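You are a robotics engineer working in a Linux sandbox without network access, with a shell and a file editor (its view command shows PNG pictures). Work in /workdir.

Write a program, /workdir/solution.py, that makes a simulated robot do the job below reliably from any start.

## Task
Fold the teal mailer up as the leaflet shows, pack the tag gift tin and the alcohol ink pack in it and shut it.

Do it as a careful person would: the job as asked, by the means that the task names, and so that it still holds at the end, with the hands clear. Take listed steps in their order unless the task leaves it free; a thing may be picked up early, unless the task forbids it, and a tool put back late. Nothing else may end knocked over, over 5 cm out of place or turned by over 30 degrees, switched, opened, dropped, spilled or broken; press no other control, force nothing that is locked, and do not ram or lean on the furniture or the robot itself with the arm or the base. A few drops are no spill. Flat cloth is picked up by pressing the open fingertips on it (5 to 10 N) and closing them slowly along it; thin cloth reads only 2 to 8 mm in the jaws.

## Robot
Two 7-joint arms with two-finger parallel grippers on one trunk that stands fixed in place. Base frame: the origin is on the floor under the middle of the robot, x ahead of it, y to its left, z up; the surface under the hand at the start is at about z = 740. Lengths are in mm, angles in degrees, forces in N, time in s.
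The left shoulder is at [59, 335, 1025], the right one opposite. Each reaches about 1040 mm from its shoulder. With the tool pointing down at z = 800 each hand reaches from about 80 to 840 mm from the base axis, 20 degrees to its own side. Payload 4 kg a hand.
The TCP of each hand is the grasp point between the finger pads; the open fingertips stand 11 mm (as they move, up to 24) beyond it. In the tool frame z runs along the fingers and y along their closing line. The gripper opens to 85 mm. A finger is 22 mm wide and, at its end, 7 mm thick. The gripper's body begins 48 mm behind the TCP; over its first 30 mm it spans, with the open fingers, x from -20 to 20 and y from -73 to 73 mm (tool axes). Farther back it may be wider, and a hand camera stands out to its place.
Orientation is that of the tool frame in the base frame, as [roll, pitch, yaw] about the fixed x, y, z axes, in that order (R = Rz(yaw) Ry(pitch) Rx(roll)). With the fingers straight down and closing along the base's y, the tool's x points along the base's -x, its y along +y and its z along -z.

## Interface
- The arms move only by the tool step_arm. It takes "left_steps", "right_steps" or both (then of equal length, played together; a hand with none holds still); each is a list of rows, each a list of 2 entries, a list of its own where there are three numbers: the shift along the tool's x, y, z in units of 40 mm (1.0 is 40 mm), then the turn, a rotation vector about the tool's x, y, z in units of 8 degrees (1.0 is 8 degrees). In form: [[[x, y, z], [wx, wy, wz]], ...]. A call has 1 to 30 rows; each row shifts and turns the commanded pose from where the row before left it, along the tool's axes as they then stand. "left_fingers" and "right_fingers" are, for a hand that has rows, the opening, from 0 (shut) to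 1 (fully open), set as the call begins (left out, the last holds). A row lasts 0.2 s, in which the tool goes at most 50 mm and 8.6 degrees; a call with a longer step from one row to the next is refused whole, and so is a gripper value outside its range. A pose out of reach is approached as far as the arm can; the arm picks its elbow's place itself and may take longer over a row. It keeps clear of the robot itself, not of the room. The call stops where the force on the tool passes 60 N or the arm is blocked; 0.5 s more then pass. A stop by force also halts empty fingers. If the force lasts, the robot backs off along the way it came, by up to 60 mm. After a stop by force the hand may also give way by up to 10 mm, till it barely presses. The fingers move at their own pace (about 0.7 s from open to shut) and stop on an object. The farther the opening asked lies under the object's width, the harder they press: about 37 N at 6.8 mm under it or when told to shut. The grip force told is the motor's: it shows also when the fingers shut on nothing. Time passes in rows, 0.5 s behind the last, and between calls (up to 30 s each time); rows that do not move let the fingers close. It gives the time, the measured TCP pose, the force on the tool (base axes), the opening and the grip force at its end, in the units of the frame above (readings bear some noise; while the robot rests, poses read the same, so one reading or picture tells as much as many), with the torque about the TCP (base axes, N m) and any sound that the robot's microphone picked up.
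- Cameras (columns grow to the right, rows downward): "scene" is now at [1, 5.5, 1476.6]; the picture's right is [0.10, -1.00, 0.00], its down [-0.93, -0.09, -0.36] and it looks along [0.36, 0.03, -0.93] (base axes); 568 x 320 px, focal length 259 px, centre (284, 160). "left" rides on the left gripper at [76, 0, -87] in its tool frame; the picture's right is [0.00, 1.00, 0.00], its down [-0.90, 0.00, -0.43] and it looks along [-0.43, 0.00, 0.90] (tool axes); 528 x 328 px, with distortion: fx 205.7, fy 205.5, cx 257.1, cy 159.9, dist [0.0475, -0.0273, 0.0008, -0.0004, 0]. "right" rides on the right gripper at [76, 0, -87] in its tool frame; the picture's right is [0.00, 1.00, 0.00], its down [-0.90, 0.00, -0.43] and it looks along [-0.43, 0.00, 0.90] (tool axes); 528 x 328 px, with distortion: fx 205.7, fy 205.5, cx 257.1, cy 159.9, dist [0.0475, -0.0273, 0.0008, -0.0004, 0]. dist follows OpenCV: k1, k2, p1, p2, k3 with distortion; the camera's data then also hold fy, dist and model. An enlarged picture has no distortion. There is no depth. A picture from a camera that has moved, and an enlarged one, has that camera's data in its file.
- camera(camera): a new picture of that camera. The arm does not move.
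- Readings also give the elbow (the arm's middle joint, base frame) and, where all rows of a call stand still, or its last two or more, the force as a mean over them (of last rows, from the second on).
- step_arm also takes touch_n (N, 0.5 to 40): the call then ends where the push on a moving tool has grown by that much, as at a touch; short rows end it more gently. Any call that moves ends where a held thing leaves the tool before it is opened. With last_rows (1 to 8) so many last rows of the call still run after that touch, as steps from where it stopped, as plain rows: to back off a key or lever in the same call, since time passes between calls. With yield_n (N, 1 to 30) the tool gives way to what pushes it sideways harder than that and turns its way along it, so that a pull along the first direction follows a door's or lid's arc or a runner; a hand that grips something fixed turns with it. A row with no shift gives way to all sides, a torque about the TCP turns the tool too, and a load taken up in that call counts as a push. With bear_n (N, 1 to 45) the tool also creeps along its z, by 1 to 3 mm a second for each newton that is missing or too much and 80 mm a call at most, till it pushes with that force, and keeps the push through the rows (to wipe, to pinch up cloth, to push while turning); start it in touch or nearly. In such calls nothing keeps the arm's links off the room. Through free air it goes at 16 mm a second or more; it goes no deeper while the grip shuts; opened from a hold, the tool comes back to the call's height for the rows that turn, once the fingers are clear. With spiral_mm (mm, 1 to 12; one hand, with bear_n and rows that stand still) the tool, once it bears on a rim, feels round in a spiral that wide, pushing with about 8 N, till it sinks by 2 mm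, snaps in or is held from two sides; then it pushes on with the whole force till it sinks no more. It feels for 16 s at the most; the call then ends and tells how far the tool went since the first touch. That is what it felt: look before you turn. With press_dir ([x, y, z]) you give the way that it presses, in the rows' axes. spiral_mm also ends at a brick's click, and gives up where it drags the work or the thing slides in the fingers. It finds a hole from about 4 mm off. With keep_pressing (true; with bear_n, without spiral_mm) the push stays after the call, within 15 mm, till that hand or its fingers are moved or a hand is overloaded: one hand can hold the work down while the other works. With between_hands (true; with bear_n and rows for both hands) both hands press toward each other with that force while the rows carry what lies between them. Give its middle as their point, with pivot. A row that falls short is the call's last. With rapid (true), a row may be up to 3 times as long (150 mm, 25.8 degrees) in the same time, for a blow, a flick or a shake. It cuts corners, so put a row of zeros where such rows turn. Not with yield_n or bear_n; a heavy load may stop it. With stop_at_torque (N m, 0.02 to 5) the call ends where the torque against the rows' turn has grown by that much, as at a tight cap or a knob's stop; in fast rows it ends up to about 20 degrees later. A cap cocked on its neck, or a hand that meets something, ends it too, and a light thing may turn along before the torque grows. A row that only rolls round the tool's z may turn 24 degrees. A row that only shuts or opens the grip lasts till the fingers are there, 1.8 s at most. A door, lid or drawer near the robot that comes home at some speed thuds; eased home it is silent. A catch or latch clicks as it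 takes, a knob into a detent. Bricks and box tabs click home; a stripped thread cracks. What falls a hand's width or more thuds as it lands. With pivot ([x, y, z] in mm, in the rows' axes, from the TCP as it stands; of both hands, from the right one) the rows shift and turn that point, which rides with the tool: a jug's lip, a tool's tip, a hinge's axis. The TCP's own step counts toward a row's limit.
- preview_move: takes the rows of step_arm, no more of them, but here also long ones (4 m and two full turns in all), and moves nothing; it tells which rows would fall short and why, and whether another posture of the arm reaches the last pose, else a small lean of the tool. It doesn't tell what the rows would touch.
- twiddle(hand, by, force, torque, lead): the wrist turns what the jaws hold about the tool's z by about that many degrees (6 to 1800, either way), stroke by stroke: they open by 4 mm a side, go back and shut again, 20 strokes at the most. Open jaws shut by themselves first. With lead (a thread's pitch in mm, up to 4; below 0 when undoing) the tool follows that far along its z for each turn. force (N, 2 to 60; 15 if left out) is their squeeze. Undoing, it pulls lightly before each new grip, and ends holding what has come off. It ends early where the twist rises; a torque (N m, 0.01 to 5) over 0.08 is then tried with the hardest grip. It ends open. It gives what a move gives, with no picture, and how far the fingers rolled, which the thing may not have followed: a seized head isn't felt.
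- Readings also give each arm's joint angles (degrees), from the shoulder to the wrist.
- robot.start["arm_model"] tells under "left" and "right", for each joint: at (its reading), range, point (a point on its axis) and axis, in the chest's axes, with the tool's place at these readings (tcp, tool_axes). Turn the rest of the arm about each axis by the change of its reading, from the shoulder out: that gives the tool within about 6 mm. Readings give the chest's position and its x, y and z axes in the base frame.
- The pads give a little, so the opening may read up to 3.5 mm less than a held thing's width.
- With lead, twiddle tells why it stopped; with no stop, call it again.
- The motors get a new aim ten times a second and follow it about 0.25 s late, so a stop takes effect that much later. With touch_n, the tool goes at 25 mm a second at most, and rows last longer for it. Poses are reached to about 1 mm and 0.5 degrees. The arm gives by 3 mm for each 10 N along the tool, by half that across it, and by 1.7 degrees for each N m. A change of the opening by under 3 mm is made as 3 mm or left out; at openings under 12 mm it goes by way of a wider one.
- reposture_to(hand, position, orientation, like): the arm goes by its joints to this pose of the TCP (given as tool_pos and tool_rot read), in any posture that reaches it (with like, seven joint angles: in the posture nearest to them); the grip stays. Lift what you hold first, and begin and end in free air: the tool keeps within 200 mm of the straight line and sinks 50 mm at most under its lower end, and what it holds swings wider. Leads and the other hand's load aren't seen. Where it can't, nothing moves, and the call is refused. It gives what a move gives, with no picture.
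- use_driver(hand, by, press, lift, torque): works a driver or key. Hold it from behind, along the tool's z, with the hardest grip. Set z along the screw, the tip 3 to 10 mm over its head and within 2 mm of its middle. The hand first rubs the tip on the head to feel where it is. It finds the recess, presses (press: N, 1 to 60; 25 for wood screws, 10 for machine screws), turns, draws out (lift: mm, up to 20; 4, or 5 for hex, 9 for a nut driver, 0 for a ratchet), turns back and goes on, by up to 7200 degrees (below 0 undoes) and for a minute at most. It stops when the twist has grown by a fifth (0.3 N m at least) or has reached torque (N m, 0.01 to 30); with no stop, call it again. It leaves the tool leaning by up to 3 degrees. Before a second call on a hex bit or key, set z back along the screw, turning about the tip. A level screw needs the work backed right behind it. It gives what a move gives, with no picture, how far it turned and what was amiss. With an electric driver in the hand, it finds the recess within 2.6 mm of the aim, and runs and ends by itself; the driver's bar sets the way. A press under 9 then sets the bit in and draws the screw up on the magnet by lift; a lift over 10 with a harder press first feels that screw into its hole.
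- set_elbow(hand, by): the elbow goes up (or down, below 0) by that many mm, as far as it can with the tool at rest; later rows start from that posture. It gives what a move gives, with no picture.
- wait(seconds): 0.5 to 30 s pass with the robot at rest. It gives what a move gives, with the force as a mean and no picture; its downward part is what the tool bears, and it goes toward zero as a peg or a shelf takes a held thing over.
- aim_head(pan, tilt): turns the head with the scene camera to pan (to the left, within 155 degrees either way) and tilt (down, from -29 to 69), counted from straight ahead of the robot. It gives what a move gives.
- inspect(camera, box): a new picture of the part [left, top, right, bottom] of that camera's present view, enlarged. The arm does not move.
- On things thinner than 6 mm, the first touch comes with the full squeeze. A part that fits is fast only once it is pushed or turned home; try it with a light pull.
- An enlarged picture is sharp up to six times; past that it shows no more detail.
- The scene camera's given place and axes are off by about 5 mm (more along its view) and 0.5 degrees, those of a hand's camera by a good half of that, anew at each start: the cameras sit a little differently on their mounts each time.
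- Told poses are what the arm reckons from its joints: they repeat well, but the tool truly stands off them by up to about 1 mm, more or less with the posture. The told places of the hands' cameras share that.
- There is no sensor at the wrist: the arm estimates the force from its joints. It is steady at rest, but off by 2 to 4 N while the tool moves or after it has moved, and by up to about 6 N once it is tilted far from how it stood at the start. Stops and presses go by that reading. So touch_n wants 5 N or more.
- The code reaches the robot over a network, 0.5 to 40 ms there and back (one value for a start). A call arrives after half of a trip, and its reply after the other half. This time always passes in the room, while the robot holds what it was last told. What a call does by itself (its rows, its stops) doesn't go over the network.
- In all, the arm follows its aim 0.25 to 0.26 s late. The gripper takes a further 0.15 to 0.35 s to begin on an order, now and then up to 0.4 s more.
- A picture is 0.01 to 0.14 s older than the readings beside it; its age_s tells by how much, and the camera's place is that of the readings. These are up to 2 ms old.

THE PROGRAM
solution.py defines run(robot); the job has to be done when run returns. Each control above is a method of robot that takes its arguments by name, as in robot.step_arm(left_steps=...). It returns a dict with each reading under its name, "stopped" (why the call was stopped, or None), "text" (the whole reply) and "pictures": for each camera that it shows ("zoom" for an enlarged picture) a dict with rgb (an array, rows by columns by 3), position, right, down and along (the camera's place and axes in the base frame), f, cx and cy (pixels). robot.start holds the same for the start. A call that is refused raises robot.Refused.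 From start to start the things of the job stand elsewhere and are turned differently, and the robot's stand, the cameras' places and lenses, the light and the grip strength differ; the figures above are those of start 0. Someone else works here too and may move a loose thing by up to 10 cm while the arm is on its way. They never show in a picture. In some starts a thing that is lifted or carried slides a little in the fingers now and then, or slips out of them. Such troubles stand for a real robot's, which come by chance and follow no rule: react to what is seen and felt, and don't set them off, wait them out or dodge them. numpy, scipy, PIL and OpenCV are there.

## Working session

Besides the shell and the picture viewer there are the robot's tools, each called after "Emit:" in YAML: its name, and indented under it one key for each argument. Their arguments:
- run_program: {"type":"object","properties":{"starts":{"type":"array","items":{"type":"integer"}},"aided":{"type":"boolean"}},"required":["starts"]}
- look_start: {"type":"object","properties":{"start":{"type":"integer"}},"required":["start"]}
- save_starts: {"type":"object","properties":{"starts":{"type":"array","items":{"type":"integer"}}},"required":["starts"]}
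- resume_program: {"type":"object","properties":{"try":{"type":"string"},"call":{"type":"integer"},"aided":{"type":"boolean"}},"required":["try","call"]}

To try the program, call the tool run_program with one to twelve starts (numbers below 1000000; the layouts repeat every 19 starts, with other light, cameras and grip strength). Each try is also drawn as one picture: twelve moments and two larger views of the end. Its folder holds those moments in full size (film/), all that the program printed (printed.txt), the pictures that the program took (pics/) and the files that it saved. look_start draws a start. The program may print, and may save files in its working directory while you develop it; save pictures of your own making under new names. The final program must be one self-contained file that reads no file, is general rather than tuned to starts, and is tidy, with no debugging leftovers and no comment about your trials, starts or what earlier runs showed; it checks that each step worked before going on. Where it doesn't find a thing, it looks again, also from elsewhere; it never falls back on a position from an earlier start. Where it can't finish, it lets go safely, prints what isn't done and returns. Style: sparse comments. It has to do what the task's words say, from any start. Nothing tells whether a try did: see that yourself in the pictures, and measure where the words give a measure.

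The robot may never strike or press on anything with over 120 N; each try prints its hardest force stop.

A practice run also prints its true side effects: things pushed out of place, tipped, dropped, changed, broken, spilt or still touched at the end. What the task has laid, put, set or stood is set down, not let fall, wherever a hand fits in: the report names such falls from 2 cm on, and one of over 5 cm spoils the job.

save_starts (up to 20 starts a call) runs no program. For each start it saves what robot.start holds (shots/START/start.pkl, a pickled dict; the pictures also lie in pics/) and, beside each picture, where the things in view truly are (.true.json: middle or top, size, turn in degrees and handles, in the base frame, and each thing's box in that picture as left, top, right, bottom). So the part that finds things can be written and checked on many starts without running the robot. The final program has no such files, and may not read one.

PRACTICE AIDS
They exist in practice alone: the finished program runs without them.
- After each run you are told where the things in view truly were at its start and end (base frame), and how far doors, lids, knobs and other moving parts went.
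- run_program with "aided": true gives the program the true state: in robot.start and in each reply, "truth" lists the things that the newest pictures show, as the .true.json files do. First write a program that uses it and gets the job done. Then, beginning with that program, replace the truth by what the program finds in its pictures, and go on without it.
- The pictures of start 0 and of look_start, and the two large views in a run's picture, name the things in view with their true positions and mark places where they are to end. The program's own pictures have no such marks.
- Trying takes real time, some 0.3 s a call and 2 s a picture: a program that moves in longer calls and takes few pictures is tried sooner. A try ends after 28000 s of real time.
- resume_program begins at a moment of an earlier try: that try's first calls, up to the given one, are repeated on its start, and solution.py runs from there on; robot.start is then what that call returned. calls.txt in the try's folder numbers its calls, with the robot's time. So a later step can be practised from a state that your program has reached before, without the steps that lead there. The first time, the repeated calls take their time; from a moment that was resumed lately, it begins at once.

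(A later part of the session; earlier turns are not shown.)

View /workdir/runs/092_start131/film.png

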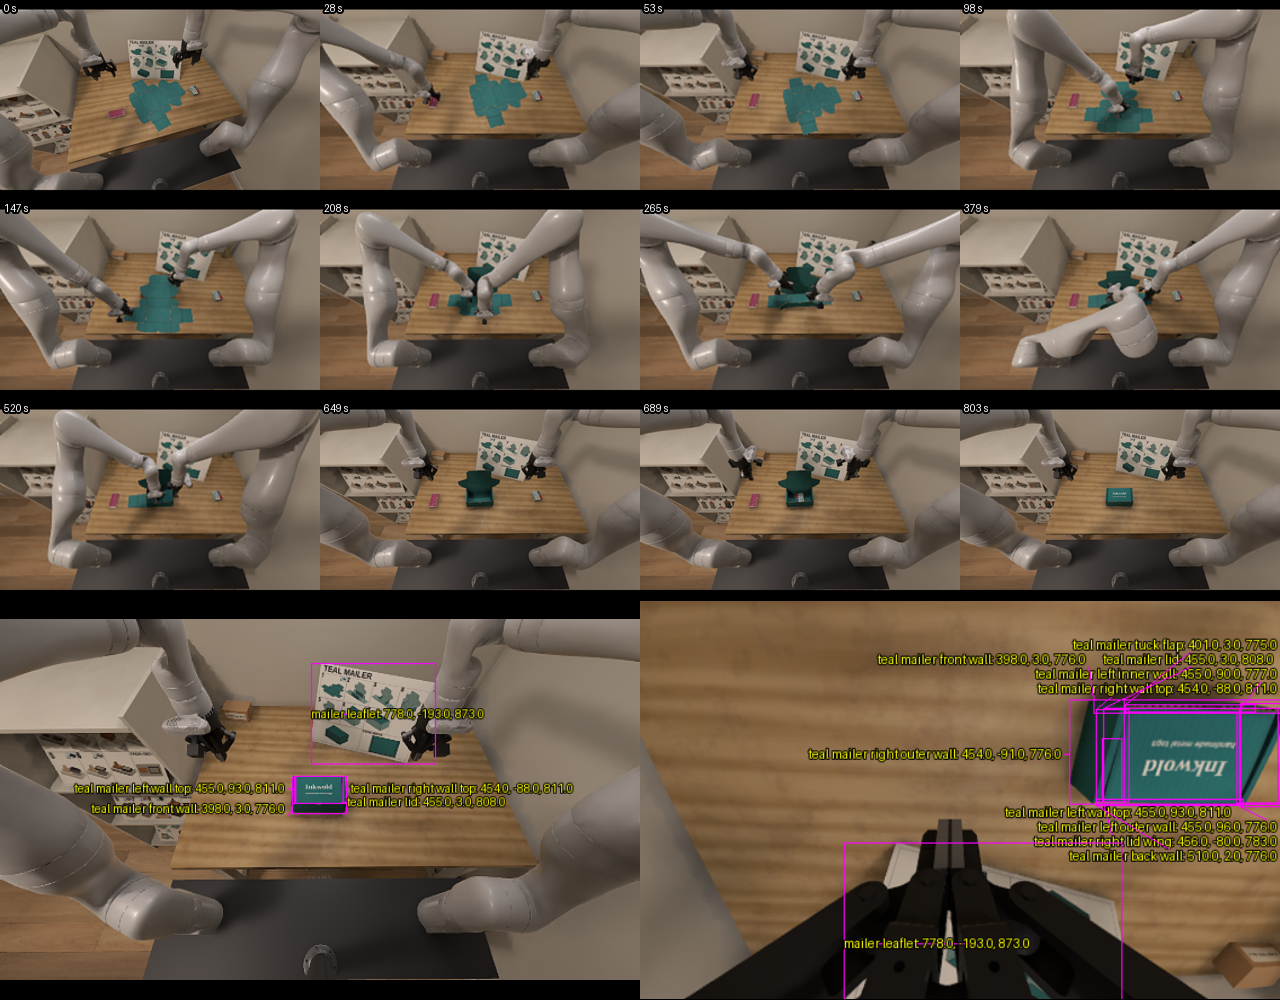

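Emit:
run_program:
  starts: [135,136,137,138,139,140,141,142,143]
  aided: false

```text
start 135: the program ran to its end; ended at 695 s after 442 calls; force stops 0; side effects: none; picture: runs/093_start135/film.png
truly, at the start (base frame, mm): teal mailer middle [346.0, -35.0, 741.0], turned -89.0 degrees; tag gift tin middle [335.0, 317.0, 748.0], turned 138.0 degrees; teal mailer inside top [350.0, -35.0, 743.0], turned -89.0 degrees; alcohol ink pack middle [421.0, -365.0, 754.0], turned -41.0 degrees; teal mailer left lid wing middle [525.0, 75.0, 741.0], turned to 0.0 degrees (shut 90.0, open 0.0); teal mailer left back ear middle [435.0, 81.0, 741.0], turned to 0.0 degrees (shut 90.0, open 0.0); teal mailer right inner wall middle [348.0, -238.0, 741.0], turned to 0.0 degrees (shut 90.0, open 0.0); teal mailer left wall top middle [345.0, 131.0, 741.0], turned to 0.0 degrees (shut 90.0, open 0.0); teal mailer lid middle [527.0, -33.0, 741.0], turned to -0.0 degrees (shut 90.0, open 0.0); teal mailer left inner wall middle [344.0, 169.0, 741.0], turned to 0.0 degrees (shut 90.0, open 0.0); teal mailer right back ear middle [437.0, -149.0, 741.0], turned to 0.0 degrees (shut 90.0, open 0.0); teal mailer left outer wall middle [345.0, 93.0, 741.0], turned to -0.0 degrees (shut 90.0, open 0.0); teal mailer right wall top middle [348.0, -200.0, 741.0], turned to 0.0 degrees (shut 90.0, open 0.0); teal mailer right lid wing middle [528.0, -140.0, 741.0], turned to 0.0 degrees (shut 90.0, open 0.0); teal mailer tuck flap middle [612.0, -32.0, 741.0], turned to -0.0 degrees (shut 90.0, open 0.0); teal mailer back wall middle [437.0, -34.0, 741.0], turned to -0.0 degrees (shut 90.0, open 0.0)
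truly, at the end (base frame, mm): teal mailer middle [477.0, 5.0, 741.0], turned -91.0 degrees; teal mailer left wall top middle [479.0, 95.0, 811.0], turned to 84.8 degrees (shut 90.0, open 0.0); teal mailer right wall top middle [476.0, -85.0, 811.0], turned to 85.9 degrees (shut 90.0, open 0.0); teal mailer left outer wall middle [479.0, 98.0, 776.0], turned to 89.6 degrees (shut 90.0, open 0.0); teal mailer left front ear middle [448.0, 95.0, 775.0], turned to 89.5 degrees (shut 90.0, open 0.0); teal mailer left lid wing middle [481.0, 87.0, 783.0], turned to 88.7 degrees (shut 90.0, open 0.0); teal mailer right outer wall middle [476.0, -89.0, 776.0], turned to 89.6 degrees (shut 90.0, open 0.0); teal mailer left inner wall middle [479.0, 91.0, 777.0], turned to 95.0 degrees (shut 90.0, open 0.0); teal mailer right lid wing middle [478.0, -78.0, 783.0], turned to 88.6 degrees (shut 90.0, open 0.0); teal mailer right front ear middle [444.0, -85.0, 775.0], turned to 89.5 degrees (shut 90.0, open 0.0); teal mailer right inner wall middle [476.0, -82.0, 777.0], turned to 93.9 degrees (shut 90.0, open 0.0); teal mailer lid middle [479.0, 5.0, 809.0], turned to 91.5 degrees (shut 90.0, open 0.0); teal mailer tuck flap middle [424.0, 6.0, 776.0], turned to 88.1 degrees (shut 90.0, open 0.0); teal mailer front wall middle [421.0, 6.0, 776.0], turned to 90.0 degrees (shut 90.0, open 0.0); teal mailer back wall middle [534.0, 4.0, 776.0], turned to 90.3 degrees (shut 90.0, open 0.0)
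truly, parts that move: teal mailer left lid wing turns from 90 (shut) to 0 (open) degrees: 0 at the start, 0 to 95.2 on the way, 88.7 at the end; teal mailer left back ear turns from 90 (shut) to 0 (open) degrees: 0 at the start, -37.7 to 144.5 on the way, 89.5 at the end; teal mailer right inner wall turns from 90 (shut) to 0 (open) degrees: 0 at the start, 0 to 154.3 on the way, 93.9 at the end; teal mailer left wall top turns from 90 (shut) to 0 (open) degrees: 0 at the start, -0.6 to 89 on the way, 84.8 at the end; teal mailer lid turns from 90 (shut) to 0 (open) degrees: -0 at the start, -6.3 to 91.5 on the way, 91.5 at the end; teal mailer left inner wall turns from 90 (shut) to 0 (open) degrees: 0 at the start, 0 to 154.3 on the way, 95 at the end; teal mailer right back ear turns from 90 (shut) to 0 (open) degrees: 0 at the start, -37.7 to 144.6 on the way, 89.5 at the end; teal mailer left outer wall turns from 90 (shut) to 0 (open) degrees: -0 at the start, -1.8 to 90.5 on the way, 89.6 at the end

start 136: the program ran to its end; ended at 723 s after 460 calls; force stops 0; side effects: none; picture: runs/093_start136/film.png
truly, at the start (base frame, mm): teal mailer middle [394.0, 47.0, 741.0], turned -120.0 degrees; tag gift tin middle [424.0, 364.0, 748.0], turned -69.0 degrees; teal mailer inside top [398.0, 45.0, 743.0], turned -120.0 degrees; alcohol ink pack middle [513.0, -338.0, 754.0], turned -155.0 degrees; teal mailer right lid wing middle [498.0, -135.0, 741.0], turned to 0.0 degrees (shut 90.0, open 0.0); teal mailer right back ear middle [415.0, -97.0, 741.0], turned to 0.0 degrees (shut 90.0, open 0.0); teal mailer lid middle [551.0, -42.0, 741.0], turned to -0.0 degrees (shut 90.0, open 0.0); teal mailer tuck flap middle [626.0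, -84.0, 741.0], turned to -0.0 degrees (shut 90.0, open 0.0); teal mailer left inner wall middle [495.0, 224.0, 741.0], turned to 0.0 degrees (shut 90.0, open 0.0); teal mailer back wall middle [474.0, 2.0, 741.0], turned to -0.0 degrees (shut 90.0, open 0.0); teal mailer left wall top middle [476.0, 192.0, 741.0], turned to 0.0 degrees (shut 90.0, open 0.0); teal mailer left outer wall middle [457.0, 159.0, 741.0], turned to -0.0 degrees (shut 90.0, open 0.0); teal mailer left front ear middle [373.0, 192.0, 741.0], turned to -0.0 degrees (shut 90.0, open 0.0); teal mailer right outer wall middle [331.0, -64.0, 741.0], turned to -0.0 degrees (shut 90.0, open 0.0); teal mailer left back ear middle [529.0, 103.0, 741.0], turned to 0.0 degrees (shut 90.0, open 0.0); teal mailer right wall top middle [312.0, -97.0, 741.0], turned to 0.0 degrees (shut 90.0, open 0.0)
truly, at the end (base frame, mm): teal mailer middle [474.0, 6.0, 741.0], turned -93.0 degrees; teal mailer left wall top middle [478.0, 96.0, 811.0], turned to 84.7 degrees (shut 90.0, open 0.0); teal mailer right wall top middle [470.0, -84.0, 811.0], turned to 86.0 degrees (shut 90.0, open 0.0); teal mailer left front ear middle [446.0, 97.0, 775.0], turned to 89.5 degrees (shut 90.0, open 0.0); teal mailer left outer wall middle [478.0, 99.0, 776.0], turned to 89.7 degrees (shut 90.0, open 0.0); teal mailer left lid wing middle [479.0, 88.0, 783.0], turned to 88.1 degrees (shut 90.0, open 0.0); teal mailer left inner wall middle [478.0, 92.0, 777.0], turned to 95.6 degrees (shut 90.0, open 0.0); teal mailer right outer wall middle [469.0, -88.0, 776.0], turned to 89.7 degrees (shut 90.0, open 0.0); teal mailer right lid wing middle [472.0, -77.0, 783.0], turned to 88.1 degrees (shut 90.0, open 0.0); teal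 mailer right front ear middle [438.0, -83.0, 775.0], turned to 89.5 degrees (shut 90.0, open 0.0); teal mailer right inner wall middle [470.0, -81.0, 777.0], turned to 94.3 degrees (shut 90.0, open 0.0); teal mailer lid middle [475.0, 6.0, 808.0], turned to 91.5 degrees (shut 90.0, open 0.0); teal mailer front wall middle [417.0, 8.0, 776.0], turned to 89.3 degrees (shut 90.0, open 0.0); teal mailer tuck flap middle [420.0, 8.0, 775.0], turned to 88.1 degrees (shut 90.0, open 0.0); teal mailer back wall middle [530.0, 3.0, 776.0], turned to 90.6 degrees (shut 90.0, open 0.0)
truly, parts that move: teal mailer right lid wing turns from 90 (shut) to 0 (open) degrees: 0 at the start, -0.8 to 93.7 on the way, 88.1 at the end; teal mailer right back ear turns from 90 (shut) to 0 (open) degrees: 0 at the start, -39.7 to 144.2 on the way, 89.5 at the end; teal mailer lid turns from 90 (shut) to 0 (open) degrees: -0 at the start, -8.6 to 91.5 on the way, 91.5 at the end; teal mailer tuck flap turns from 90 (shut) to 0 (open) degrees: -0 at the start, -0.5 to 113.8 on the way, 88.1 at the end; teal mailer left inner wall turns from 90 (shut) to 0 (open) degrees: 0 at the start, 0 to 154.3 on the way, 95.6 at the end; teal mailer back wall turns from 90 (shut) to 0 (open) degrees: -0 at the start, -0 to 151.1 on the way, 90.6 at the end; teal mailer left wall top turns from 90 (shut) to 0 (open) degrees: 0 at the start, -0.6 to 89.1 on the way, 84.7 at the end; teal mailer left outer wall turns from 90 (shut) to 0 (open) degrees: -0 at the start, -3.4 to 90.5 on the way, 89.7 at the end

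start 137: the program ran to its end; ended at 779 s after 491 calls; force stops 0; side effects: none; picture: runs/093_start137/film.png
truly, at the start (base frame, mm): teal mailer middle [493.0, -87.0, 741.0], turned -30.0 degrees; tag gift tin middle [460.0, 277.0, 748.0], turned -22.0 degrees; teal mailer inside top [495.0, -83.0, 743.0], turned -30.0 degrees; alcohol ink pack middle [404.0, -349.0, 754.0], turned -136.0 degrees; teal mailer right front ear middle [548.0, -222.0, 741.0], turned to -0.0 degrees (shut 90.0, open 0.0); teal mailer front wall middle [448.0, -165.0, 741.0], turned to 0.0 degrees (shut 90.0, open 0.0); teal mailer left lid wing middle [491.0, 123.0, 741.0], turned to 0.0 degrees (shut 90.0, open 0.0); teal mailer left back ear middle [439.0, 49.0, 741.0], turned to 0.0 degrees (shut 90.0, open 0.0); teal mailer right outer wall middle [604.0, -151.0, 741.0], turned to -0.0 degrees (shut 90.0, open 0.0); teal mailer lid middle [584.0, 70.0, 741.0], turned to -0.0 degrees (shut 90.0, open 0.0); teal mailer right wall top middle [637.0, -170.0, 741.0], turned to 0.0 degrees (shut 90.0, open 0.0); teal mailer left outer wall middle [383.0, -22.0, 741.0], turned to -0.0 degrees (shut 90.0, open 0.0); teal mailer left wall top middle [350.0, -4.0, 741.0], turned to 0.0 degrees (shut 90.0, open 0.0); teal mailer back wall middle [539.0, -8.0, 741.0], turned to -0.0 degrees (shut 90.0, open 0.0); teal mailer left inner wall middle [318.0, 15.0, 741.0], turned to 0.0 degrees (shut 90.0, open 0.0); teal mailer right inner wall middle [669.0, -188.0, 741.0], turned to 0.0 degrees (shut 90.0, open 0.0)
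truly, at the end (base frame, mm): teal mailer middle [484.0, 3.0, 741.0], turned -89.0 degrees; teal mailer left wall top middle [482.0, 94.0, 811.0], turned to 84.7 degrees (shut 90.0, open 0.0); teal mailer right wall top middle [485.0, -87.0, 811.0], turned to 85.9 degrees (shut 90.0, open 0.0); teal mailer left outer wall middle [482.0, 97.0, 776.0], turned to 89.7 degrees (shut 90.0, open 0.0); teal mailer left lid wing middle [484.0, 86.0, 783.0], turned to 88.2 degrees (shut 90.0, open 0.0); teal mailer right front ear middle [454.0, -87.0, 775.0], turned to 89.5 degrees (shut 90.0, open 0.0); teal mailer right outer wall middle [485.0, -90.0, 776.0], turned to 89.6 degrees (shut 90.0, open 0.0); teal mailer left inner wall middle [482.0, 90.0, 777.0], turned to 95.6 degrees (shut 90.0, open 0.0); teal mailer right lid wing middle [487.0, -79.0, 783.0], turned to 88.4 degrees (shut 90.0, open 0.0); teal mailer right inner wall middle [485.0, -83.0, 777.0], turned to 94.2 degrees (shut 90.0, open 0.0); teal mailer lid middle [485.0, 3.0, 809.0], turned to 91.5 degrees (shut 90.0, open 0.0); teal mailer tuck flap middle [430.0, 2.0, 776.0], turned to 88.1 degrees (shut 90.0, open 0.0); teal mailer front wall middle [427.0, 2.0, 776.0], turned to 90.0 degrees (shut 90.0, open 0.0); teal mailer back wall middle [540.0, 4.0, 776.0], turned to 90.4 degrees (shut 90.0, open 0.0)
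truly, parts that move: teal mailer right front ear turns from 90 (shut) to 0 (open) degrees: -0 at the start, -41.9 to 148 on the way, 89.5 at the end; teal mailer front wall turns from 90 (shut) to 0 (open) degrees: 0 at the start, 0 to 150.5 on the way, 90 at the end; teal mailer left lid wing turns from 90 (shut) to 0 (open) degrees: 0 at the start, -0.7 to 93.9 on the way, 88.2 at the end; teal mailer left back ear turns from 90 (shut) to 0 (open) degrees: 0 at the start, -37.3 to 144.6 on the way, 89.5 at the end; teal mailer right outer wall turns from 90 (shut) to 0 (open) degrees: -0 at the start, -0.6 to 90.4 on the way, 89.6 at the end; teal mailer lid turns from 90 (shut) to 0 (open) degrees: -0 at the start, -7.7 to 91.5 on the way, 91.5 at the end; teal mailer right wall top turns from 90 (shut) to 0 (open) degrees: 0 at the start, -0.3 to 89.2 on the way, 85.9 at the end; teal mailer left outer wall turns from 90 (shut) to 0 (open) degrees: -0 at the start, -2 to 90.5 on the way, 89.7 at the end

start 138: the program ran to its end; ended at 772 s after 496 calls; force stops 0; side effects: none; picture: runs/093_start138/film.png
truly, at the start (base frame, mm): teal mailer middle [501.0, 32.0, 741.0], turned -93.0 degrees; tag gift tin middle [541.0, 349.0, 748.0], turned -101.0 degrees; teal mailer inside top [505.0, 32.0, 743.0], turned -93.0 degrees; alcohol ink pack middle [487.0, -311.0, 754.0], turned -136.0 degrees; teal mailer left inner wall middle [512.0, 235.0, 741.0], turned to 0.0 degrees (shut 90.0, open 0.0); teal mailer left wall top middle [510.0, 198.0, 741.0], turned to 0.0 degrees (shut 90.0, open 0.0); teal mailer right inner wall middle [490.0, -171.0, 741.0], turned to 0.0 degrees (shut 90.0, open 0.0); teal mailer right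 wall top middle [492.0, -134.0, 741.0], turned to 0.0 degrees (shut 90.0, open 0.0); teal mailer right outer wall middle [494.0, -96.0, 741.0], turned to -0.0 degrees (shut 90.0, open 0.0); teal mailer left outer wall middle [508.0, 160.0, 741.0], turned to -0.0 degrees (shut 90.0, open 0.0); teal mailer right back ear middle [584.0, -88.0, 741.0], turned to 0.0 degrees (shut 90.0, open 0.0); teal mailer left back ear middle [597.0, 142.0, 741.0], turned to 0.0 degrees (shut 90.0, open 0.0); teal mailer right front ear middle [405.0, -78.0, 741.0], turned to -0.0 degrees (shut 90.0, open 0.0); teal mailer left front ear middle [418.0, 152.0, 741.0], turned to -0.0 degrees (shut 90.0, open 0.0); teal mailer right lid wing middle [675.0, -85.0, 741.0], turned to 0.0 degrees (shut 90.0, open 0.0); teal mailer left lid wing middle [687.0, 130.0, 741.0], turned to 0.0 degrees (shut 90.0, open 0.0)
truly, at the end (base frame, mm): teal mailer middle [481.0, 10.0, 741.0], turned -88.0 degrees; teal mailer left wall top middle [478.0, 100.0, 811.0], turned to 85.1 degrees (shut 90.0, open 0.0); teal mailer right wall top middle [485.0, -80.0, 811.0], turned to 86.9 degrees (shut 90.0, open 0.0); teal mailer left outer wall middle [478.0, 103.0, 776.0], turned to 89.6 degrees (shut 90.0, open 0.0); teal mailer left lid wing middle [480.0, 92.0, 783.0], turned to 88.8 degrees (shut 90.0, open 0.0); teal mailer left inner wall middle [478.0, 96.0, 777.0], turned to 94.6 degrees (shut 90.0, open 0.0); teal mailer right front ear middle [454.0, -81.0, 775.0], turned to 89.5 degrees (shut 90.0, open 0.0); teal mailer right outer wall middle [485.0, -84.0, 776.0], turned to 89.6 degrees (shut 90.0, open 0.0); teal mailer right lid wing middle [487.0, -73.0, 783.0], turned to 88.7 degrees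 (shut 90.0, open 0.0); teal mailer right inner wall middle [485.0, -77.0, 777.0], turned to 92.8 degrees (shut 90.0, open 0.0); teal mailer lid middle [482.0, 10.0, 809.0], turned to 91.5 degrees (shut 90.0, open 0.0); teal mailer tuck flap middle [428.0, 8.0, 776.0], turned to 88.1 degrees (shut 90.0, open 0.0); teal mailer front wall middle [425.0, 8.0, 776.0], turned to 89.8 degrees (shut 90.0, open 0.0); teal mailer back wall middle [538.0, 12.0, 776.0], turned to 90.5 degrees (shut 90.0, open 0.0)
truly, parts that move: teal mailer left inner wall turns from 90 (shut) to 0 (open) degrees: 0 at the start, 0 to 154.4 on the way, 94.6 at the end; teal mailer left wall top turns from 90 (shut) to 0 (open) degrees: 0 at the start, -0.6 to 89.3 on the way, 85.1 at the end; teal mailer right inner wall turns from 90 (shut) to 0 (open) degrees: 0 at the start, 0 to 154.3 on the way, 92.8 at the end; teal mailer right wall top turns from 90 (shut) to 0 (open) degrees: 0 at the start, -0.3 to 90.1 on the way, 86.9 at the end; teal mailer right outer wall turns from 90 (shut) to 0 (open) degrees: -0 at the start, -1.9 to 90.4 on the way, 89.6 at the end; teal mailer left outer wall turns from 90 (shut) to 0 (open) degrees: -0 at the start, -3.3 to 90.5 on the way, 89.6 at the end; teal mailer right back ear turns from 90 (shut) to 0 (open) degrees: 0 at the start, -28.3 to 144.9 on the way, 89.5 at the end; teal mailer left back ear turns from 90 (shut) to 0 (open) degrees: 0 at the start, -28.3 to 144.5 on the way, 89.5 at the end

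start 139: the program ran to its end; ended at 799 s after 520 calls; force stops 0; side effects: none; picture: runs/093_start139/film.png
truly, at the start (base frame, mm): teal mailer middle [455.0, 28.0, 741.0], turned 154.0 degrees; tag gift tin middle [332.0, 317.0, 748.0], turned 175.0 degrees; teal mailer inside top [453.0, 24.0, 743.0], turned 154.0 degrees; alcohol ink pack middle [437.0, -321.0, 754.0], turned 22.0 degrees; teal mailer left back ear middle [518.0, -104.0, 741.0], turned to 0.0 degrees (shut 90.0, open 0.0); teal mailer front wall middle [495.0, 109.0, 741.0], turned to 0.0 degrees (shut 90.0, open 0.0); teal mailer left lid wing middle [471.0, -181.0, 741.0], turned to 0.0 degrees (shut 90.0, open 0.0); teal mailer right front ear middle [392.0, 160.0, 741.0], turned to -0.0 degrees (shut 90.0, open 0.0); teal mailer left outer wall middle [569.0, -29.0, 741.0], turned to -0.0 degrees (shut 90.0, open 0.0); teal mailer left wall top middle [603.0, -46.0, 741.0], turned to 0.0 degrees (shut 90.0, open 0.0); teal mailer left front ear middle [598.0, 57.0, 741.0], turned to -0.0 degrees (shut 90.0, open 0.0); teal mailer left inner wall middle [637.0, -62.0, 741.0], turned to 0.0 degrees (shut 90.0, open 0.0); teal mailer back wall middle [414.0, -54.0, 741.0], turned to -0.0 degrees (shut 90.0, open 0.0); teal mailer lid middle [374.0, -134.0, 741.0], turned to -0.0 degrees (shut 90.0, open 0.0); teal mailer right outer wall middle [340.0, 85.0, 741.0], turned to -0.0 degrees (shut 90.0, open 0.0); teal mailer tuck flap middle [336.0, -210.0, 741.0], turned to -0.0 degrees (shut 90.0, open 0.0)
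truly, at the end (base frame, mm): teal mailer left wall top middle [478.0, 92.0, 811.0], turned to 83.9 degrees (shut 90.0, open 0.0); teal mailer right wall top middle [480.0, -88.0, 811.0], turned to 85.6 degrees (shut 90.0, open 0.0); teal mailer left outer wall middle [477.0, 95.0, 776.0], turned to 89.7 degrees (shut 90.0, open 0.0); teal mailer right outer wall middle [480.0, -92.0, 776.0], turned to 89.7 degrees (shut 90.0, open 0.0); teal mailer left front ear middle [446.0, 91.0, 775.0], turned to 89.5 degrees (shut 90.0, open 0.0); teal mailer left lid wing middle [480.0, 85.0, 783.0], turned to 88.1 degrees (shut 90.0, open 0.0); teal mailer right front ear middle [449.0, -89.0, 775.0], turned to 89.5 degrees (shut 90.0, open 0.0); teal mailer right lid wing middle [482.0, -81.0, 783.0], turned to 88.1 degrees (shut 90.0, open 0.0); teal mailer left inner wall middle [478.0, 89.0, 777.0], turned to 96.5 degrees (shut 90.0, open 0.0); teal mailer right inner wall middle [480.0, -85.0, 777.0], turned to 94.7 degrees (shut 90.0, open 0.0); teal mailer lid middle [480.0, 2.0, 809.0], turned to 91.5 degrees (shut 90.0, open 0.0); teal mailer tuck flap middle [425.0, 1.0, 776.0], turned to 88.1 degrees (shut 90.0, open 0.0); teal mailer front wall middle [422.0, 1.0, 776.0], turned to 90.0 degrees (shut 90.0, open 0.0); teal mailer back wall middle [535.0, 3.0, 776.0], turned to 90.2 degrees (shut 90.0, open 0.0)
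truly, parts that move: teal mailer left back ear turns from 90 (shut) to 0 (open) degrees: 0 at the start, -34.2 to 144.4 on the way, 89.5 at the end; teal mailer front wall turns from 90 (shut) to 0 (open) degrees: 0 at the start, 0 to 149.8 on the way, 90 at the end; teal mailer left lid wing turns from 90 (shut) to 0 (open) degrees: 0 at the start, -0.5 to 94.2 on the way, 88.1 at the end; teal mailer right front ear turns from 90 (shut) to 0 (open) degrees: -0 at the start, -39.2 to 147.7 on the way, 89.5 at the end; teal mailer left outer wall turns from 90 (shut) to 0 (open) degrees: -0 at the start, -2.2 to 90.5 on the way, 89.7 at the end; teal mailer left wall top turns from 90 (shut) to 0 (open) degrees: 0 at the start, -0.6 to 88.8 on the way, 83.9 at the end; teal mailer left front ear turns from 90 (shut) to 0 (open) degrees: -0 at the start, -39.2 to 148.4 on the way, 89.5 at the end; teal mailer left inner wall turns from 90 (shut) to 0 (open) degrees: 0 at the start, 0 to 154.3 on the way, 96.5 at the end

start 140: the program ran to its end; ended at 728 s after 451 calls; force stops 0; side effects: none; picture: runs/093_start140/film.png
truly, at the start (base frame, mm): teal mailer middle [414.0, -1.0, 741.0], turned -135.0 degrees; tag gift tin middle [366.0, 387.0, 748.0], turned 106.0 degrees; teal mailer inside top [417.0, -4.0, 743.0], turned -135.0 degrees; alcohol ink pack middle [348.0, -377.0, 754.0], turned 85.0 degrees; teal mailer right lid wing middle [466.0, -205.0, 741.0], turned to 0.0 degrees (shut 90.0, open 0.0); teal mailer left front ear middle [431.0, 143.0, 741.0], turned to -0.0 degrees (shut 90.0, open 0.0); teal mailer lid middle [542.0, -128.0, 741.0], turned to -0.0 degrees (shut 90.0, open 0.0); teal mailer tuck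 flap middle [603.0, -189.0, 741.0], turned to -0.0 degrees (shut 90.0, open 0.0); teal mailer left outer wall middle [504.0, 90.0, 741.0], turned to -0.0 degrees (shut 90.0, open 0.0); teal mailer right back ear middle [397.0, -146.0, 741.0], turned to 0.0 degrees (shut 90.0, open 0.0); teal mailer left wall top middle [531.0, 116.0, 741.0], turned to 0.0 degrees (shut 90.0, open 0.0); teal mailer back wall middle [479.0, -66.0, 741.0], turned to -0.0 degrees (shut 90.0, open 0.0); teal mailer front wall middle [350.0, 62.0, 741.0], turned to 0.0 degrees (shut 90.0, open 0.0); teal mailer left inner wall middle [557.0, 143.0, 741.0], turned to 0.0 degrees (shut 90.0, open 0.0); teal mailer left lid wing middle [618.0, -52.0, 741.0], turned to 0.0 degrees (shut 90.0, open 0.0); teal mailer left back ear middle [559.0, 17.0, 741.0], turned to 0.0 degrees (shut 90.0, open 0.0)
truly, at the end (base frame, mm): teal mailer middle [482.0, 5.0, 741.0], turned -89.0 degrees; teal mailer left wall top middle [480.0, 96.0, 811.0], turned to 84.9 degrees (shut 90.0, open 0.0); teal mailer right wall top middle [484.0, -85.0, 811.0], turned to 85.8 degrees (shut 90.0, open 0.0); teal mailer left outer wall middle [480.0, 99.0, 776.0], turned to 89.6 degrees (shut 90.0, open 0.0); teal mailer left front ear middle [449.0, 95.0, 775.0], turned to 89.5 degrees (shut 90.0, open 0.0); teal mailer left lid wing middle [482.0, 88.0, 783.0], turned to 89.0 degrees (shut 90.0, open 0.0); teal mailer left inner wall middle [480.0, 92.0, 777.0], turned to 94.6 degrees (shut 90.0, open 0.0); teal mailer right outer wall middle [484.0, -88.0, 776.0], turned to 89.6 degrees (shut 90.0, open 0.0); teal mailer right front ear middle [452.0, -85.0, 775.0], turned to 89.5 degrees (shut 90.0, open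 0.0); teal mailer right lid wing middle [486.0, -77.0, 783.0], turned to 88.9 degrees (shut 90.0, open 0.0); teal mailer right inner wall middle [484.0, -81.0, 777.0], turned to 93.8 degrees (shut 90.0, open 0.0); teal mailer lid middle [483.0, 5.0, 809.0], turned to 91.5 degrees (shut 90.0, open 0.0); teal mailer tuck flap middle [428.0, 4.0, 776.0], turned to 88.1 degrees (shut 90.0, open 0.0); teal mailer front wall middle [425.0, 4.0, 776.0], turned to 90.0 degrees (shut 90.0, open 0.0); teal mailer back wall middle [538.0, 7.0, 776.0], turned to 90.3 degrees (shut 90.0, open 0.0); mailer leaflet middle [805.0, -71.0, 873.0], turned -81.0 degrees
truly, parts that move: teal mailer right lid wing turns from 90 (shut) to 0 (open) degrees: 0 at the start, 0 to 94.4 on the way, 88.9 at the end; teal mailer left front ear turns from 90 (shut) to 0 (open) degrees: -0 at the start, -41.6 to 148.1 on the way, 89.5 at the end; teal mailer lid turns from 90 (shut) to 0 (open) degrees: -0 at the start, -7.3 to 91.5 on the way, 91.5 at the end; teal mailer tuck flap turns from 90 (shut) to 0 (open) degrees: -0 at the start, -0 to 108.3 on the way, 88.1 at the end; teal mailer left outer wall turns from 90 (shut) to 0 (open) degrees: -0 at the start, -2 to 90.5 on the way, 89.6 at the end; teal mailer right back ear turns from 90 (shut) to 0 (open) degrees: 0 at the start, -38.1 to 144.8 on the way, 89.5 at the end; teal mailer left wall top turns from 90 (shut) to 0 (open) degrees: 0 at the start, -0.6 to 89.1 on the way, 84.9 at the end; teal mailer back wall turns from 90 (shut) to 0 (open) degrees: -0 at the start, -0 to 150.7 on the way, 90.3 at the end

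start 141: the program ran to its end; ended at 823 s after 532 calls; force stops 0; side effects: none; picture: runs/093_start141/film.png
truly, at the start (base frame, mm): teal mailer middle [404.0, 59.0, 741.0], turned -55.0 degrees; tag gift tin middle [352.0, 383.0, 748.0], turned 142.0 degrees; teal mailer inside top [408.0, 61.0, 743.0], turned -55.0 degrees; alcohol ink pack middle [450.0, -270.0, 754.0], turned -167.0 degrees; teal mailer right inner wall middle [521.0, -107.0, 741.0], turned to 0.0 degrees (shut 90.0, open 0.0); teal mailer left lid wing middle [490.0, 251.0, 741.0], turned to 0.0 degrees (shut 90.0, open 0.0); teal mailer right wall top middle [500.0, -77.0, 741.0], turned to 0.0 degrees (shut 90.0, open 0.0); teal mailer left back ear middle [412.0, 205.0, 741.0], turned to 0.0 degrees (shut 90.0, open 0.0); teal mailer lid middle [552.0, 163.0, 741.0], turned to -0.0 degrees (shut 90.0, open 0.0); teal mailer right outer wall middle [478.0, -46.0, 741.0], turned to -0.0 degrees (shut 90.0, open 0.0); teal mailer right front ear middle [397.0, -87.0, 741.0], turned to -0.0 degrees (shut 90.0, open 0.0); teal mailer back wall middle [479.0, 111.0, 741.0], turned to -0.0 degrees (shut 90.0, open 0.0); teal mailer tuck flap middle [622.0, 212.0, 741.0], turned to -0.0 degrees (shut 90.0, open 0.0); teal mailer left outer wall middle [331.0, 164.0, 741.0], turned to -0.0 degrees (shut 90.0, open 0.0); teal mailer right back ear middle [544.0, 16.0, 741.0], turned to 0.0 degrees (shut 90.0, open 0.0); teal mailer left wall top middle [309.0, 195.0, 741.0], turned to 0.0 degrees (shut 90.0, open 0.0)
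truly, at the end (base frame, mm): teal mailer left wall top middle [479.0, 99.0, 811.0], turned to 85.1 degrees (shut 90.0, open 0.0); teal mailer right wall top middle [490.0, -81.0, 811.0], turned to 85.5 degrees (shut 90.0, open 0.0); teal mailer left outer wall middle [479.0, 102.0, 776.0], turned to 89.6 degrees (shut 90.0, open 0.0); teal mailer left lid wing middle [482.0, 91.0, 783.0], turned to 88.8 degrees (shut 90.0, open 0.0); teal mailer left inner wall middle [479.0, 95.0, 777.0], turned to 94.6 degrees (shut 90.0, open 0.0); teal mailer right outer wall middle [490.0, -85.0, 776.0], turned to 89.6 degrees (shut 90.0, open 0.0); teal mailer right lid wing middle [492.0, -74.0, 783.0], turned to 89.0 degrees (shut 90.0, open 0.0); teal mailer right inner wall middle [490.0, -78.0, 777.0], turned to 94.0 degrees (shut 90.0, open 0.0); teal mailer lid middle [486.0, 9.0, 809.0], turned to 91.5 degrees (shut 90.0, open 0.0); teal mailer tuck flap middle [431.0, 5.0, 776.0], turned to 88.1 degrees (shut 90.0, open 0.0); teal mailer front wall middle [428.0, 5.0, 776.0], turned to 89.9 degrees (shut 90.0, open 0.0); teal mailer back wall middle [541.0, 12.0, 776.0], turned to 90.3 degrees (shut 90.0, open 0.0)
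truly, parts that move: teal mailer right inner wall turns from 90 (shut) to 0 (open) degrees: 0 at the start, 0 to 154.3 on the way, 94 at the end; teal mailer left lid wing turns from 90 (shut) to 0 (open) degrees: 0 at the start, -1 to 93.4 on the way, 88.8 at the end; teal mailer right wall top turns from 90 (shut) to 0 (open) degrees: 0 at the start, -0.4 to 88.9 on the way, 85.5 at the end; teal mailer left back ear turns from 90 (shut) to 0 (open) degrees: 0 at the start, -31.4 to 144.4 on the way, 89.5 at the end; teal mailer lid turns from 90 (shut) to 0 (open) degrees: -0 at the start, -8.3 to 91.5 on the way, 91.5 at the end; teal mailer right outer wall turns from 90 (shut) to 0 (open) degrees: -0 at the start, -1.2 to 90.4 on the way, 89.6 at the end; teal mailer right front ear turns from 90 (shut) to 0 (open) degrees: -0 at the start, -42.9 to 148.1 on the way, 89.5 at the end; teal mailer back wall turns from 90 (shut) to 0 (open) degrees: -0 at the start, -0 to 149.1 on the way, 90.3 at the end

start 142: the program ran to its end; ended at 737 s after 472 calls; force stops 0; side effects: none; picture: runs/093_start142/film.png
truly, at the start (base frame, mm): teal mailer middle [510.0, 47.0, 741.0], turned -51.0 degrees; tag gift tin middle [492.0, 387.0, 748.0], turned 127.0 degrees; teal mailer inside top [513.0, 50.0, 743.0], turned -51.0 degrees; alcohol ink pack middle [495.0, -405.0, 754.0], turned -34.0 degrees; teal mailer left lid wing middle [581.0, 245.0, 741.0], turned to 0.0 degrees (shut 90.0, open 0.0); teal mailer left back ear middle [506.0, 193.0, 741.0], turned to 0.0 degrees (shut 90.0, open 0.0); teal mailer lid middle [649.0, 162.0, 741.0], turned to -0.0 degrees (shut 90.0, open 0.0); teal mailer right front ear middle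 [514.0, -98.0, 741.0], turned to -0.0 degrees (shut 90.0, open 0.0); teal mailer tuck flap middle [716.0, 216.0, 741.0], turned to -0.0 degrees (shut 90.0, open 0.0); teal mailer back wall middle [580.0, 105.0, 741.0], turned to -0.0 degrees (shut 90.0, open 0.0); teal mailer left wall top middle [405.0, 176.0, 741.0], turned to 0.0 degrees (shut 90.0, open 0.0); teal mailer left outer wall middle [429.0, 146.0, 741.0], turned to -0.0 degrees (shut 90.0, open 0.0); teal mailer left inner wall middle [381.0, 204.0, 741.0], turned to 0.0 degrees (shut 90.0, open 0.0); teal mailer right wall top middle [615.0, -81.0, 741.0], turned to 0.0 degrees (shut 90.0, open 0.0); teal mailer right outer wall middle [591.0, -51.0, 741.0], turned to -0.0 degrees (shut 90.0, open 0.0); teal mailer right inner wall middle [639.0, -109.0, 741.0], turned to 0.0 degrees (shut 90.0, open 0.0)
truly, at the end (base frame, mm): teal mailer middle [520.0, -3.0, 741.0], turned -90.0 degrees; teal mailer right wall top middle [520.0, -93.0, 811.0], turned to 85.8 degrees (shut 90.0, open 0.0); teal mailer left wall top middle [520.0, 87.0, 811.0], turned to 83.3 degrees (shut 90.0, open 0.0); teal mailer right front ear middle [489.0, -94.0, 775.0], turned to 89.5 degrees (shut 90.0, open 0.0); teal mailer right outer wall middle [520.0, -97.0, 776.0], turned to 89.6 degrees (shut 90.0, open 0.0); teal mailer right lid wing middle [522.0, -86.0, 783.0], turned to 88.6 degrees (shut 90.0, open 0.0); teal mailer right inner wall middle [520.0, -90.0, 777.0], turned to 94.1 degrees (shut 90.0, open 0.0); teal mailer left outer wall middle [520.0, 90.0, 776.0], turned to 89.7 degrees (shut 90.0, open 0.0); teal mailer left lid wing middle [522.0, 79.0, 783.0], turned to 88.4 degrees (shut 90.0, open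 0.0); teal mailer left inner wall middle [520.0, 84.0, 777.0], turned to 96.9 degrees (shut 90.0, open 0.0); teal mailer lid middle [521.0, -3.0, 809.0], turned to 91.5 degrees (shut 90.0, open 0.0); teal mailer front wall middle [463.0, -4.0, 776.0], turned to 89.9 degrees (shut 90.0, open 0.0); teal mailer tuck flap middle [466.0, -4.0, 776.0], turned to 88.1 degrees (shut 90.0, open 0.0); teal mailer back wall middle [576.0, -3.0, 776.0], turned to 90.5 degrees (shut 90.0, open 0.0)
truly, parts that move: teal mailer left lid wing turns from 90 (shut) to 0 (open) degrees: 0 at the start, -0.3 to 93.2 on the way, 88.4 at the end; teal mailer left back ear turns from 90 (shut) to 0 (open) degrees: 0 at the start, -40.1 to 144.2 on the way, 89.5 at the end; teal mailer lid turns from 90 (shut) to 0 (open) degrees: -0 at the start, -8.6 to 91.5 on the way, 91.5 at the end; teal mailer right front ear turns from 90 (shut) to 0 (open) degrees: -0 at the start, -37.9 to 147.8 on the way, 89.5 at the end; teal mailer tuck flap turns from 90 (shut) to 0 (open) degrees: -0 at the start, -0 to 108.1 on the way, 88.1 at the end; teal mailer back wall turns from 90 (shut) to 0 (open) degrees: -0 at the start, -0 to 151.2 on the way, 90.5 at the end; teal mailer left wall top turns from 90 (shut) to 0 (open) degrees: 0 at the start, -0.6 to 88 on the way, 83.3 at the end; teal mailer left outer wall turns from 90 (shut) to 0 (open) degrees: -0 at the start, -3.7 to 90.5 on the way, 89.7 at the end

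start 143: the program ran to its end; ended at 772 s after 496 calls; force stops 0; side effects: none; picture: runs/093_start143/film.png
truly, at the start (base frame, mm): teal mailer middle [390.0, 22.0, 741.0], turned -80.0 degrees; tag gift tin middle [386.0, 327.0, 748.0], turned -40.0 degrees; teal mailer inside top [393.0, 23.0, 743.0], turned -80.0 degrees; alcohol ink pack middle [401.0, -374.0, 754.0], turned -28.0 degrees; teal mailer left lid wing middle [549.0, 159.0, 741.0], turned to 0.0 degrees (shut 90.0, open 0.0); teal mailer left back ear middle [458.0, 151.0, 741.0], turned to 0.0 degrees (shut 90.0, open 0.0); teal mailer right back ear middle [498.0, -76.0, 741.0], turned to 0.0 degrees (shut 90.0, open 0.0); teal mailer right inner wall middle [424.0, -178.0, 741.0], turned to 0.0 degrees (shut 90.0, open 0.0); teal mailer right wall top middle [418.0, -141.0, 741.0], turned to 0.0 degrees (shut 90.0, open 0.0); teal mailer right outer wall middle [411.0, -104.0, 741.0], turned to -0.0 degrees (shut 90.0, open 0.0); teal mailer right lid wing middle [586.0, -53.0, 741.0], turned to 0.0 degrees (shut 90.0, open 0.0); teal mailer left inner wall middle [355.0, 222.0, 741.0], turned to 0.0 degrees (shut 90.0, open 0.0); teal mailer left wall top middle [361.0, 186.0, 741.0], turned to 0.0 degrees (shut 90.0, open 0.0); teal mailer left outer wall middle [368.0, 148.0, 741.0], turned to -0.0 degrees (shut 90.0, open 0.0); teal mailer lid middle [567.0, 53.0, 741.0], turned to -0.0 degrees (shut 90.0, open 0.0); teal mailer tuck flap middle [652.0, 68.0, 741.0], turned to -0.0 degrees (shut 90.0, open 0.0)
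truly, at the end (base frame, mm): teal mailer middle [477.0, 7.0, 741.0], turned -92.0 degrees; teal mailer left wall top middle [479.0, 97.0, 811.0], turned to 85.3 degrees (shut 90.0, open 0.0); teal mailer right wall top middle [474.0, -83.0, 811.0], turned to 86.1 degrees (shut 90.0, open 0.0); teal mailer left outer wall middle [480.0, 100.0, 776.0], turned to 89.6 degrees (shut 90.0, open 0.0); teal mailer left lid wing middle [481.0, 89.0, 783.0], turned to 89.0 degrees (shut 90.0, open 0.0); teal mailer left inner wall middle [479.0, 93.0, 777.0], turned to 94.3 degrees (shut 90.0, open 0.0); teal mailer right outer wall middle [473.0, -87.0, 776.0], turned to 89.6 degrees (shut 90.0, open 0.0); teal mailer right lid wing middle [476.0, -76.0, 783.0], turned to 88.8 degrees (shut 90.0, open 0.0); teal mailer right front ear middle [442.0, -82.0, 775.0], turned to 89.5 degrees (shut 90.0, open 0.0); teal mailer right inner wall middle [474.0, -80.0, 777.0], turned to 93.6 degrees (shut 90.0, open 0.0); teal mailer lid middle [477.0, 7.0, 809.0], turned to 91.5 degrees (shut 90.0, open 0.0); teal mailer tuck flap middle [423.0, 8.0, 776.0], turned to 88.1 degrees (shut 90.0, open 0.0); teal mailer front wall middle [420.0, 9.0, 776.0], turned to 89.9 degrees (shut 90.0, open 0.0); teal mailer back wall middle [533.0, 5.0, 776.0], turned to 90.5 degrees (shut 90.0, open 0.0)
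truly, parts that move: teal mailer left lid wing turns from 90 (shut) to 0 (open) degrees: 0 at the start, 0 to 96.1 on the way, 89 at the end; teal mailer left back ear turns from 90 (shut) to 0 (open) degrees: 0 at the start, -35.6 to 144.5 on the way, 89.5 at the end; teal mailer right back ear turns from 90 (shut) to 0 (open) degrees: 0 at the start, -35.6 to 144.2 on the way, 89.5 at the end; teal mailer right inner wall turns from 90 (shut) to 0 (open) degrees: 0 at the start, 0 to 154.3 on the way, 93.6 at the end; teal mailer right wall top turns from 90 (shut) to 0 (open) degrees: 0 at the start, -0.4 to 89.2 on the way, 86.1 at the end; teal mailer right outer wall turns from 90 (shut) to 0 (open) degrees: -0 at the start, -1.4 to 90.4 on the way, 89.6 at the end; teal mailer right lid wing turns from 90 (shut) to 0 (open) degrees: 0 at the start, -0.5 to 93.2 on the way, 88.8 at the end; teal mailer left inner wall turns from 90 (shut) to 0 (open) degrees: 0 at the start, 0 to 154.3 on the way, 94.3 at the end
```

```bash
cd /workdir; cmp solution.py dev/final_092.py && echo same; for d in runs/092_start* runs/093_start*; do echo "$d: printed=[$(cat $d/printed.txt | tr '\n' ' ')] scene=$(ls $d/pics | grep 'scene.png' | cut -c1-3 | tr '\n' ' ') last=$(ls $d/pics | grep png | tail -1) stops=$(grep -ciE 'thud|held thing|slid|slip' $d/calls.txt)"; done; tail -75 runs/093_start141/calls.txt | cut -c1-170 | head -20; ls runs/093_start141/pics | grep png | tail -42 | tr '\n' ' '; echo;  ls runs/093_start135/pics | grep png | tail -42 | tr '\n' ' '; cat dev/v.py
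```

```text
same
runs/092_start125: printed=[] scene=000 011 018 034 415 442  last=509_right.png stops=0
runs/092_start126: printed=[] scene=000 011 018 033 431 458  last=525_right.png stops=0
runs/092_start127: printed=[] scene=000 012 019 020 433 461  last=528_right.png stops=0
runs/092_start128: printed=[] scene=000 012 019 020 422 449  last=516_right.png stops=0
runs/092_start129: printed=[] scene=000 012 019 020 439 467  last=534_right.png stops=0
runs/092_start130: printed=[] scene=000 011 018 036 428 458  last=525_right.png stops=0
runs/092_start131: printed=[] scene=000 012 019 020 468 497  last=563_right.png stops=0
runs/092_start132: printed=[] scene=000 012 019 020 441 470  last=537_right.png stops=0
runs/092_start133: printed=[] scene=000 011 018 041 419 446  last=513_right.png stops=0
runs/092_start134: printed=[] scene=000 012 019 037 439 468  last=535_right.png stops=0
runs/093_start135: printed=[] scene=000 013 020 021 393 421  last=488_right.png stops=0
runs/093_start136: printed=[] scene=000 012 019 020 412 440  last=507_right.png stops=0
runs/093_start137: printed=[] scene=000 011 018 019 446 472  last=539_right.png stops=0
runs/093_start138: printed=[] scene=000 012 019 042 447 475  last=541_right.png stops=0
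runs/093_start139: printed=[] scene=000 011 018 034 475 503  last=569_right.png stops=0
runs/093_start140: printed=[] scene=000 011 018 019 402 430  last=497_right.png stops=0
runs/093_start141: printed=[] scene=000 011 018 034 488 515  last=581_right.png stops=0
runs/093_start142: printed=[] scene=000 013 020 021 423 453  last=520_right.png stops=0
runs/093_start143: printed=[] scene=000 013 020 021 452 479  last=546_right.png stops=0
458 707.9 s step_arm
459 711.0 s step_arm
460 711.1 s inspect
461 711.1 s camera
462 711.1 s camera
463 711.4 s inspect
464 711.5 s inspect
465 711.5 s camera
466 711.5 s camera
467 711.8 s inspect
468 711.8 s camera
469 713.8 s step_arm
470 713.9 s camera
471 715.2 s step_arm
472 715.2 s camera
473 716.5 s step_arm
474 718.6 s step_arm
475 719.8 s step_arm
476 723.5 s step_arm
477 723.5 s inspect
442_left.png 443_right.png 446_zoom.png 447_left.png 448_right.png 453_zoom.png 454_right.png 481_zoom.png 482_left.png 483_right.png 484_zoom.png 485_left.png 486_right.png 487_zoom.png 488_scene.png 490_right.png 492_right.png 498_zoom.png 499_left.png 507_zoom.png 508_left.png 509_right.png 510_zoom.png 511_zoom.png 512_left.png 513_right.png 514_zoom.png 515_scene.png 517_left.png 519_left.png 524_zoom.png 525_right.png 533_zoom.png 534_left.png 535_right.png 536_zoom.png 561_zoom.png 562_left.png 563_right.png 579_zoom.png 580_left.png 581_right.png 
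349_left.png 351_zoom.png 352_left.png 359_zoom.png 360_left.png 365_zoom.png 366_left.png 386_zoom.png 387_left.png 388_right.png 389_zoom.png 390_left.png 391_right.png 392_zoom.png 393_scene.png 395_right.png 397_right.png 402_zoom.png 403_left.png 413_zoom.png 414_left.png 415_right.png 416_zoom.png 417_zoom.png 418_left.png 419_right.png 420_zoom.png 421_scene.png 423_left.png 425_left.png 430_zoom.png 431_right.png 439_zoom.png 440_left.png 441_right.png 442_zoom.png 468_zoom.png 469_left.png 470_right.png 486_zoom.png 487_left.png 488_right.png import sys,os,json,pickle,glob,time
exec(open('/workdir/dev/core.py').read()+open('/workdir/dev/see.py').read())
np.set_printoptions(precision=2,suppress=True,linewidth=200)
def loadpic(p):
    d=json.load(open(p[:-4]+'.json')); d={k:(np.array(v) if isinstance(v,list) else v) for k,v in d.items()}
    d['rgb']=cv2.imread(p)[:,:,::-1].copy(); return d
def true(i):
    t={}
    for c in ('scene','left','right'):
        d=json.load(open('/workdir/shots/%d/pics/000_%s.true.json'%(i,c))); d=d if isinstance(d,list) else d['things']
        t.update({x['name']:x for x in d})
    return t
def overlay(shape,v,k=2,reach=3):
    im=cv2.resize(v.picture['rgb'][:,:,::-1],None,fx=k,fy=k,interpolation=cv2.INTER_CUBIC)
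    for o in shape.outlines(v): cv2.polylines(im,[np.round(((v.project(o)+.5)*k-.5)*8).astype('i4')],True,(0,0,255),1,cv2.LINE_AA,3)
    for p in shape.edges(v,reach)[2]: cv2.circle(im,tuple(np.round(((p+.5)*k-.5)*8).astype(int)),10,(0,255,255),-1,cv2.LINE_AA,3)
    return im
def grid(ims,cols,out='/workdir/view/a.png',scale=1):
    h=max(i.shape[0] for i in ims); w=max(i.shape[1] for i in ims); o=[]
    for i in ims: c=np.zeros((h,w,3),'u1'); c[:i.shape[0],:i.shape[1]]=i; o.append(c)
    while len(o)%cols: o.append(o[0]*0)
    im=np.vstack([np.hstack(o[i:i+cols]) for i in range(0,len(o),cols)])
    cv2.imwrite(out,cv2.resize(im,None,fx=scale,fy=scale,interpolation=cv2.INTER_AREA))
def classes(v):
    im=np.zeros(v.size+(3,),'u1'); im[v.wood]=(60,140,200); im[v.teal]=(160,160,0); return im
```

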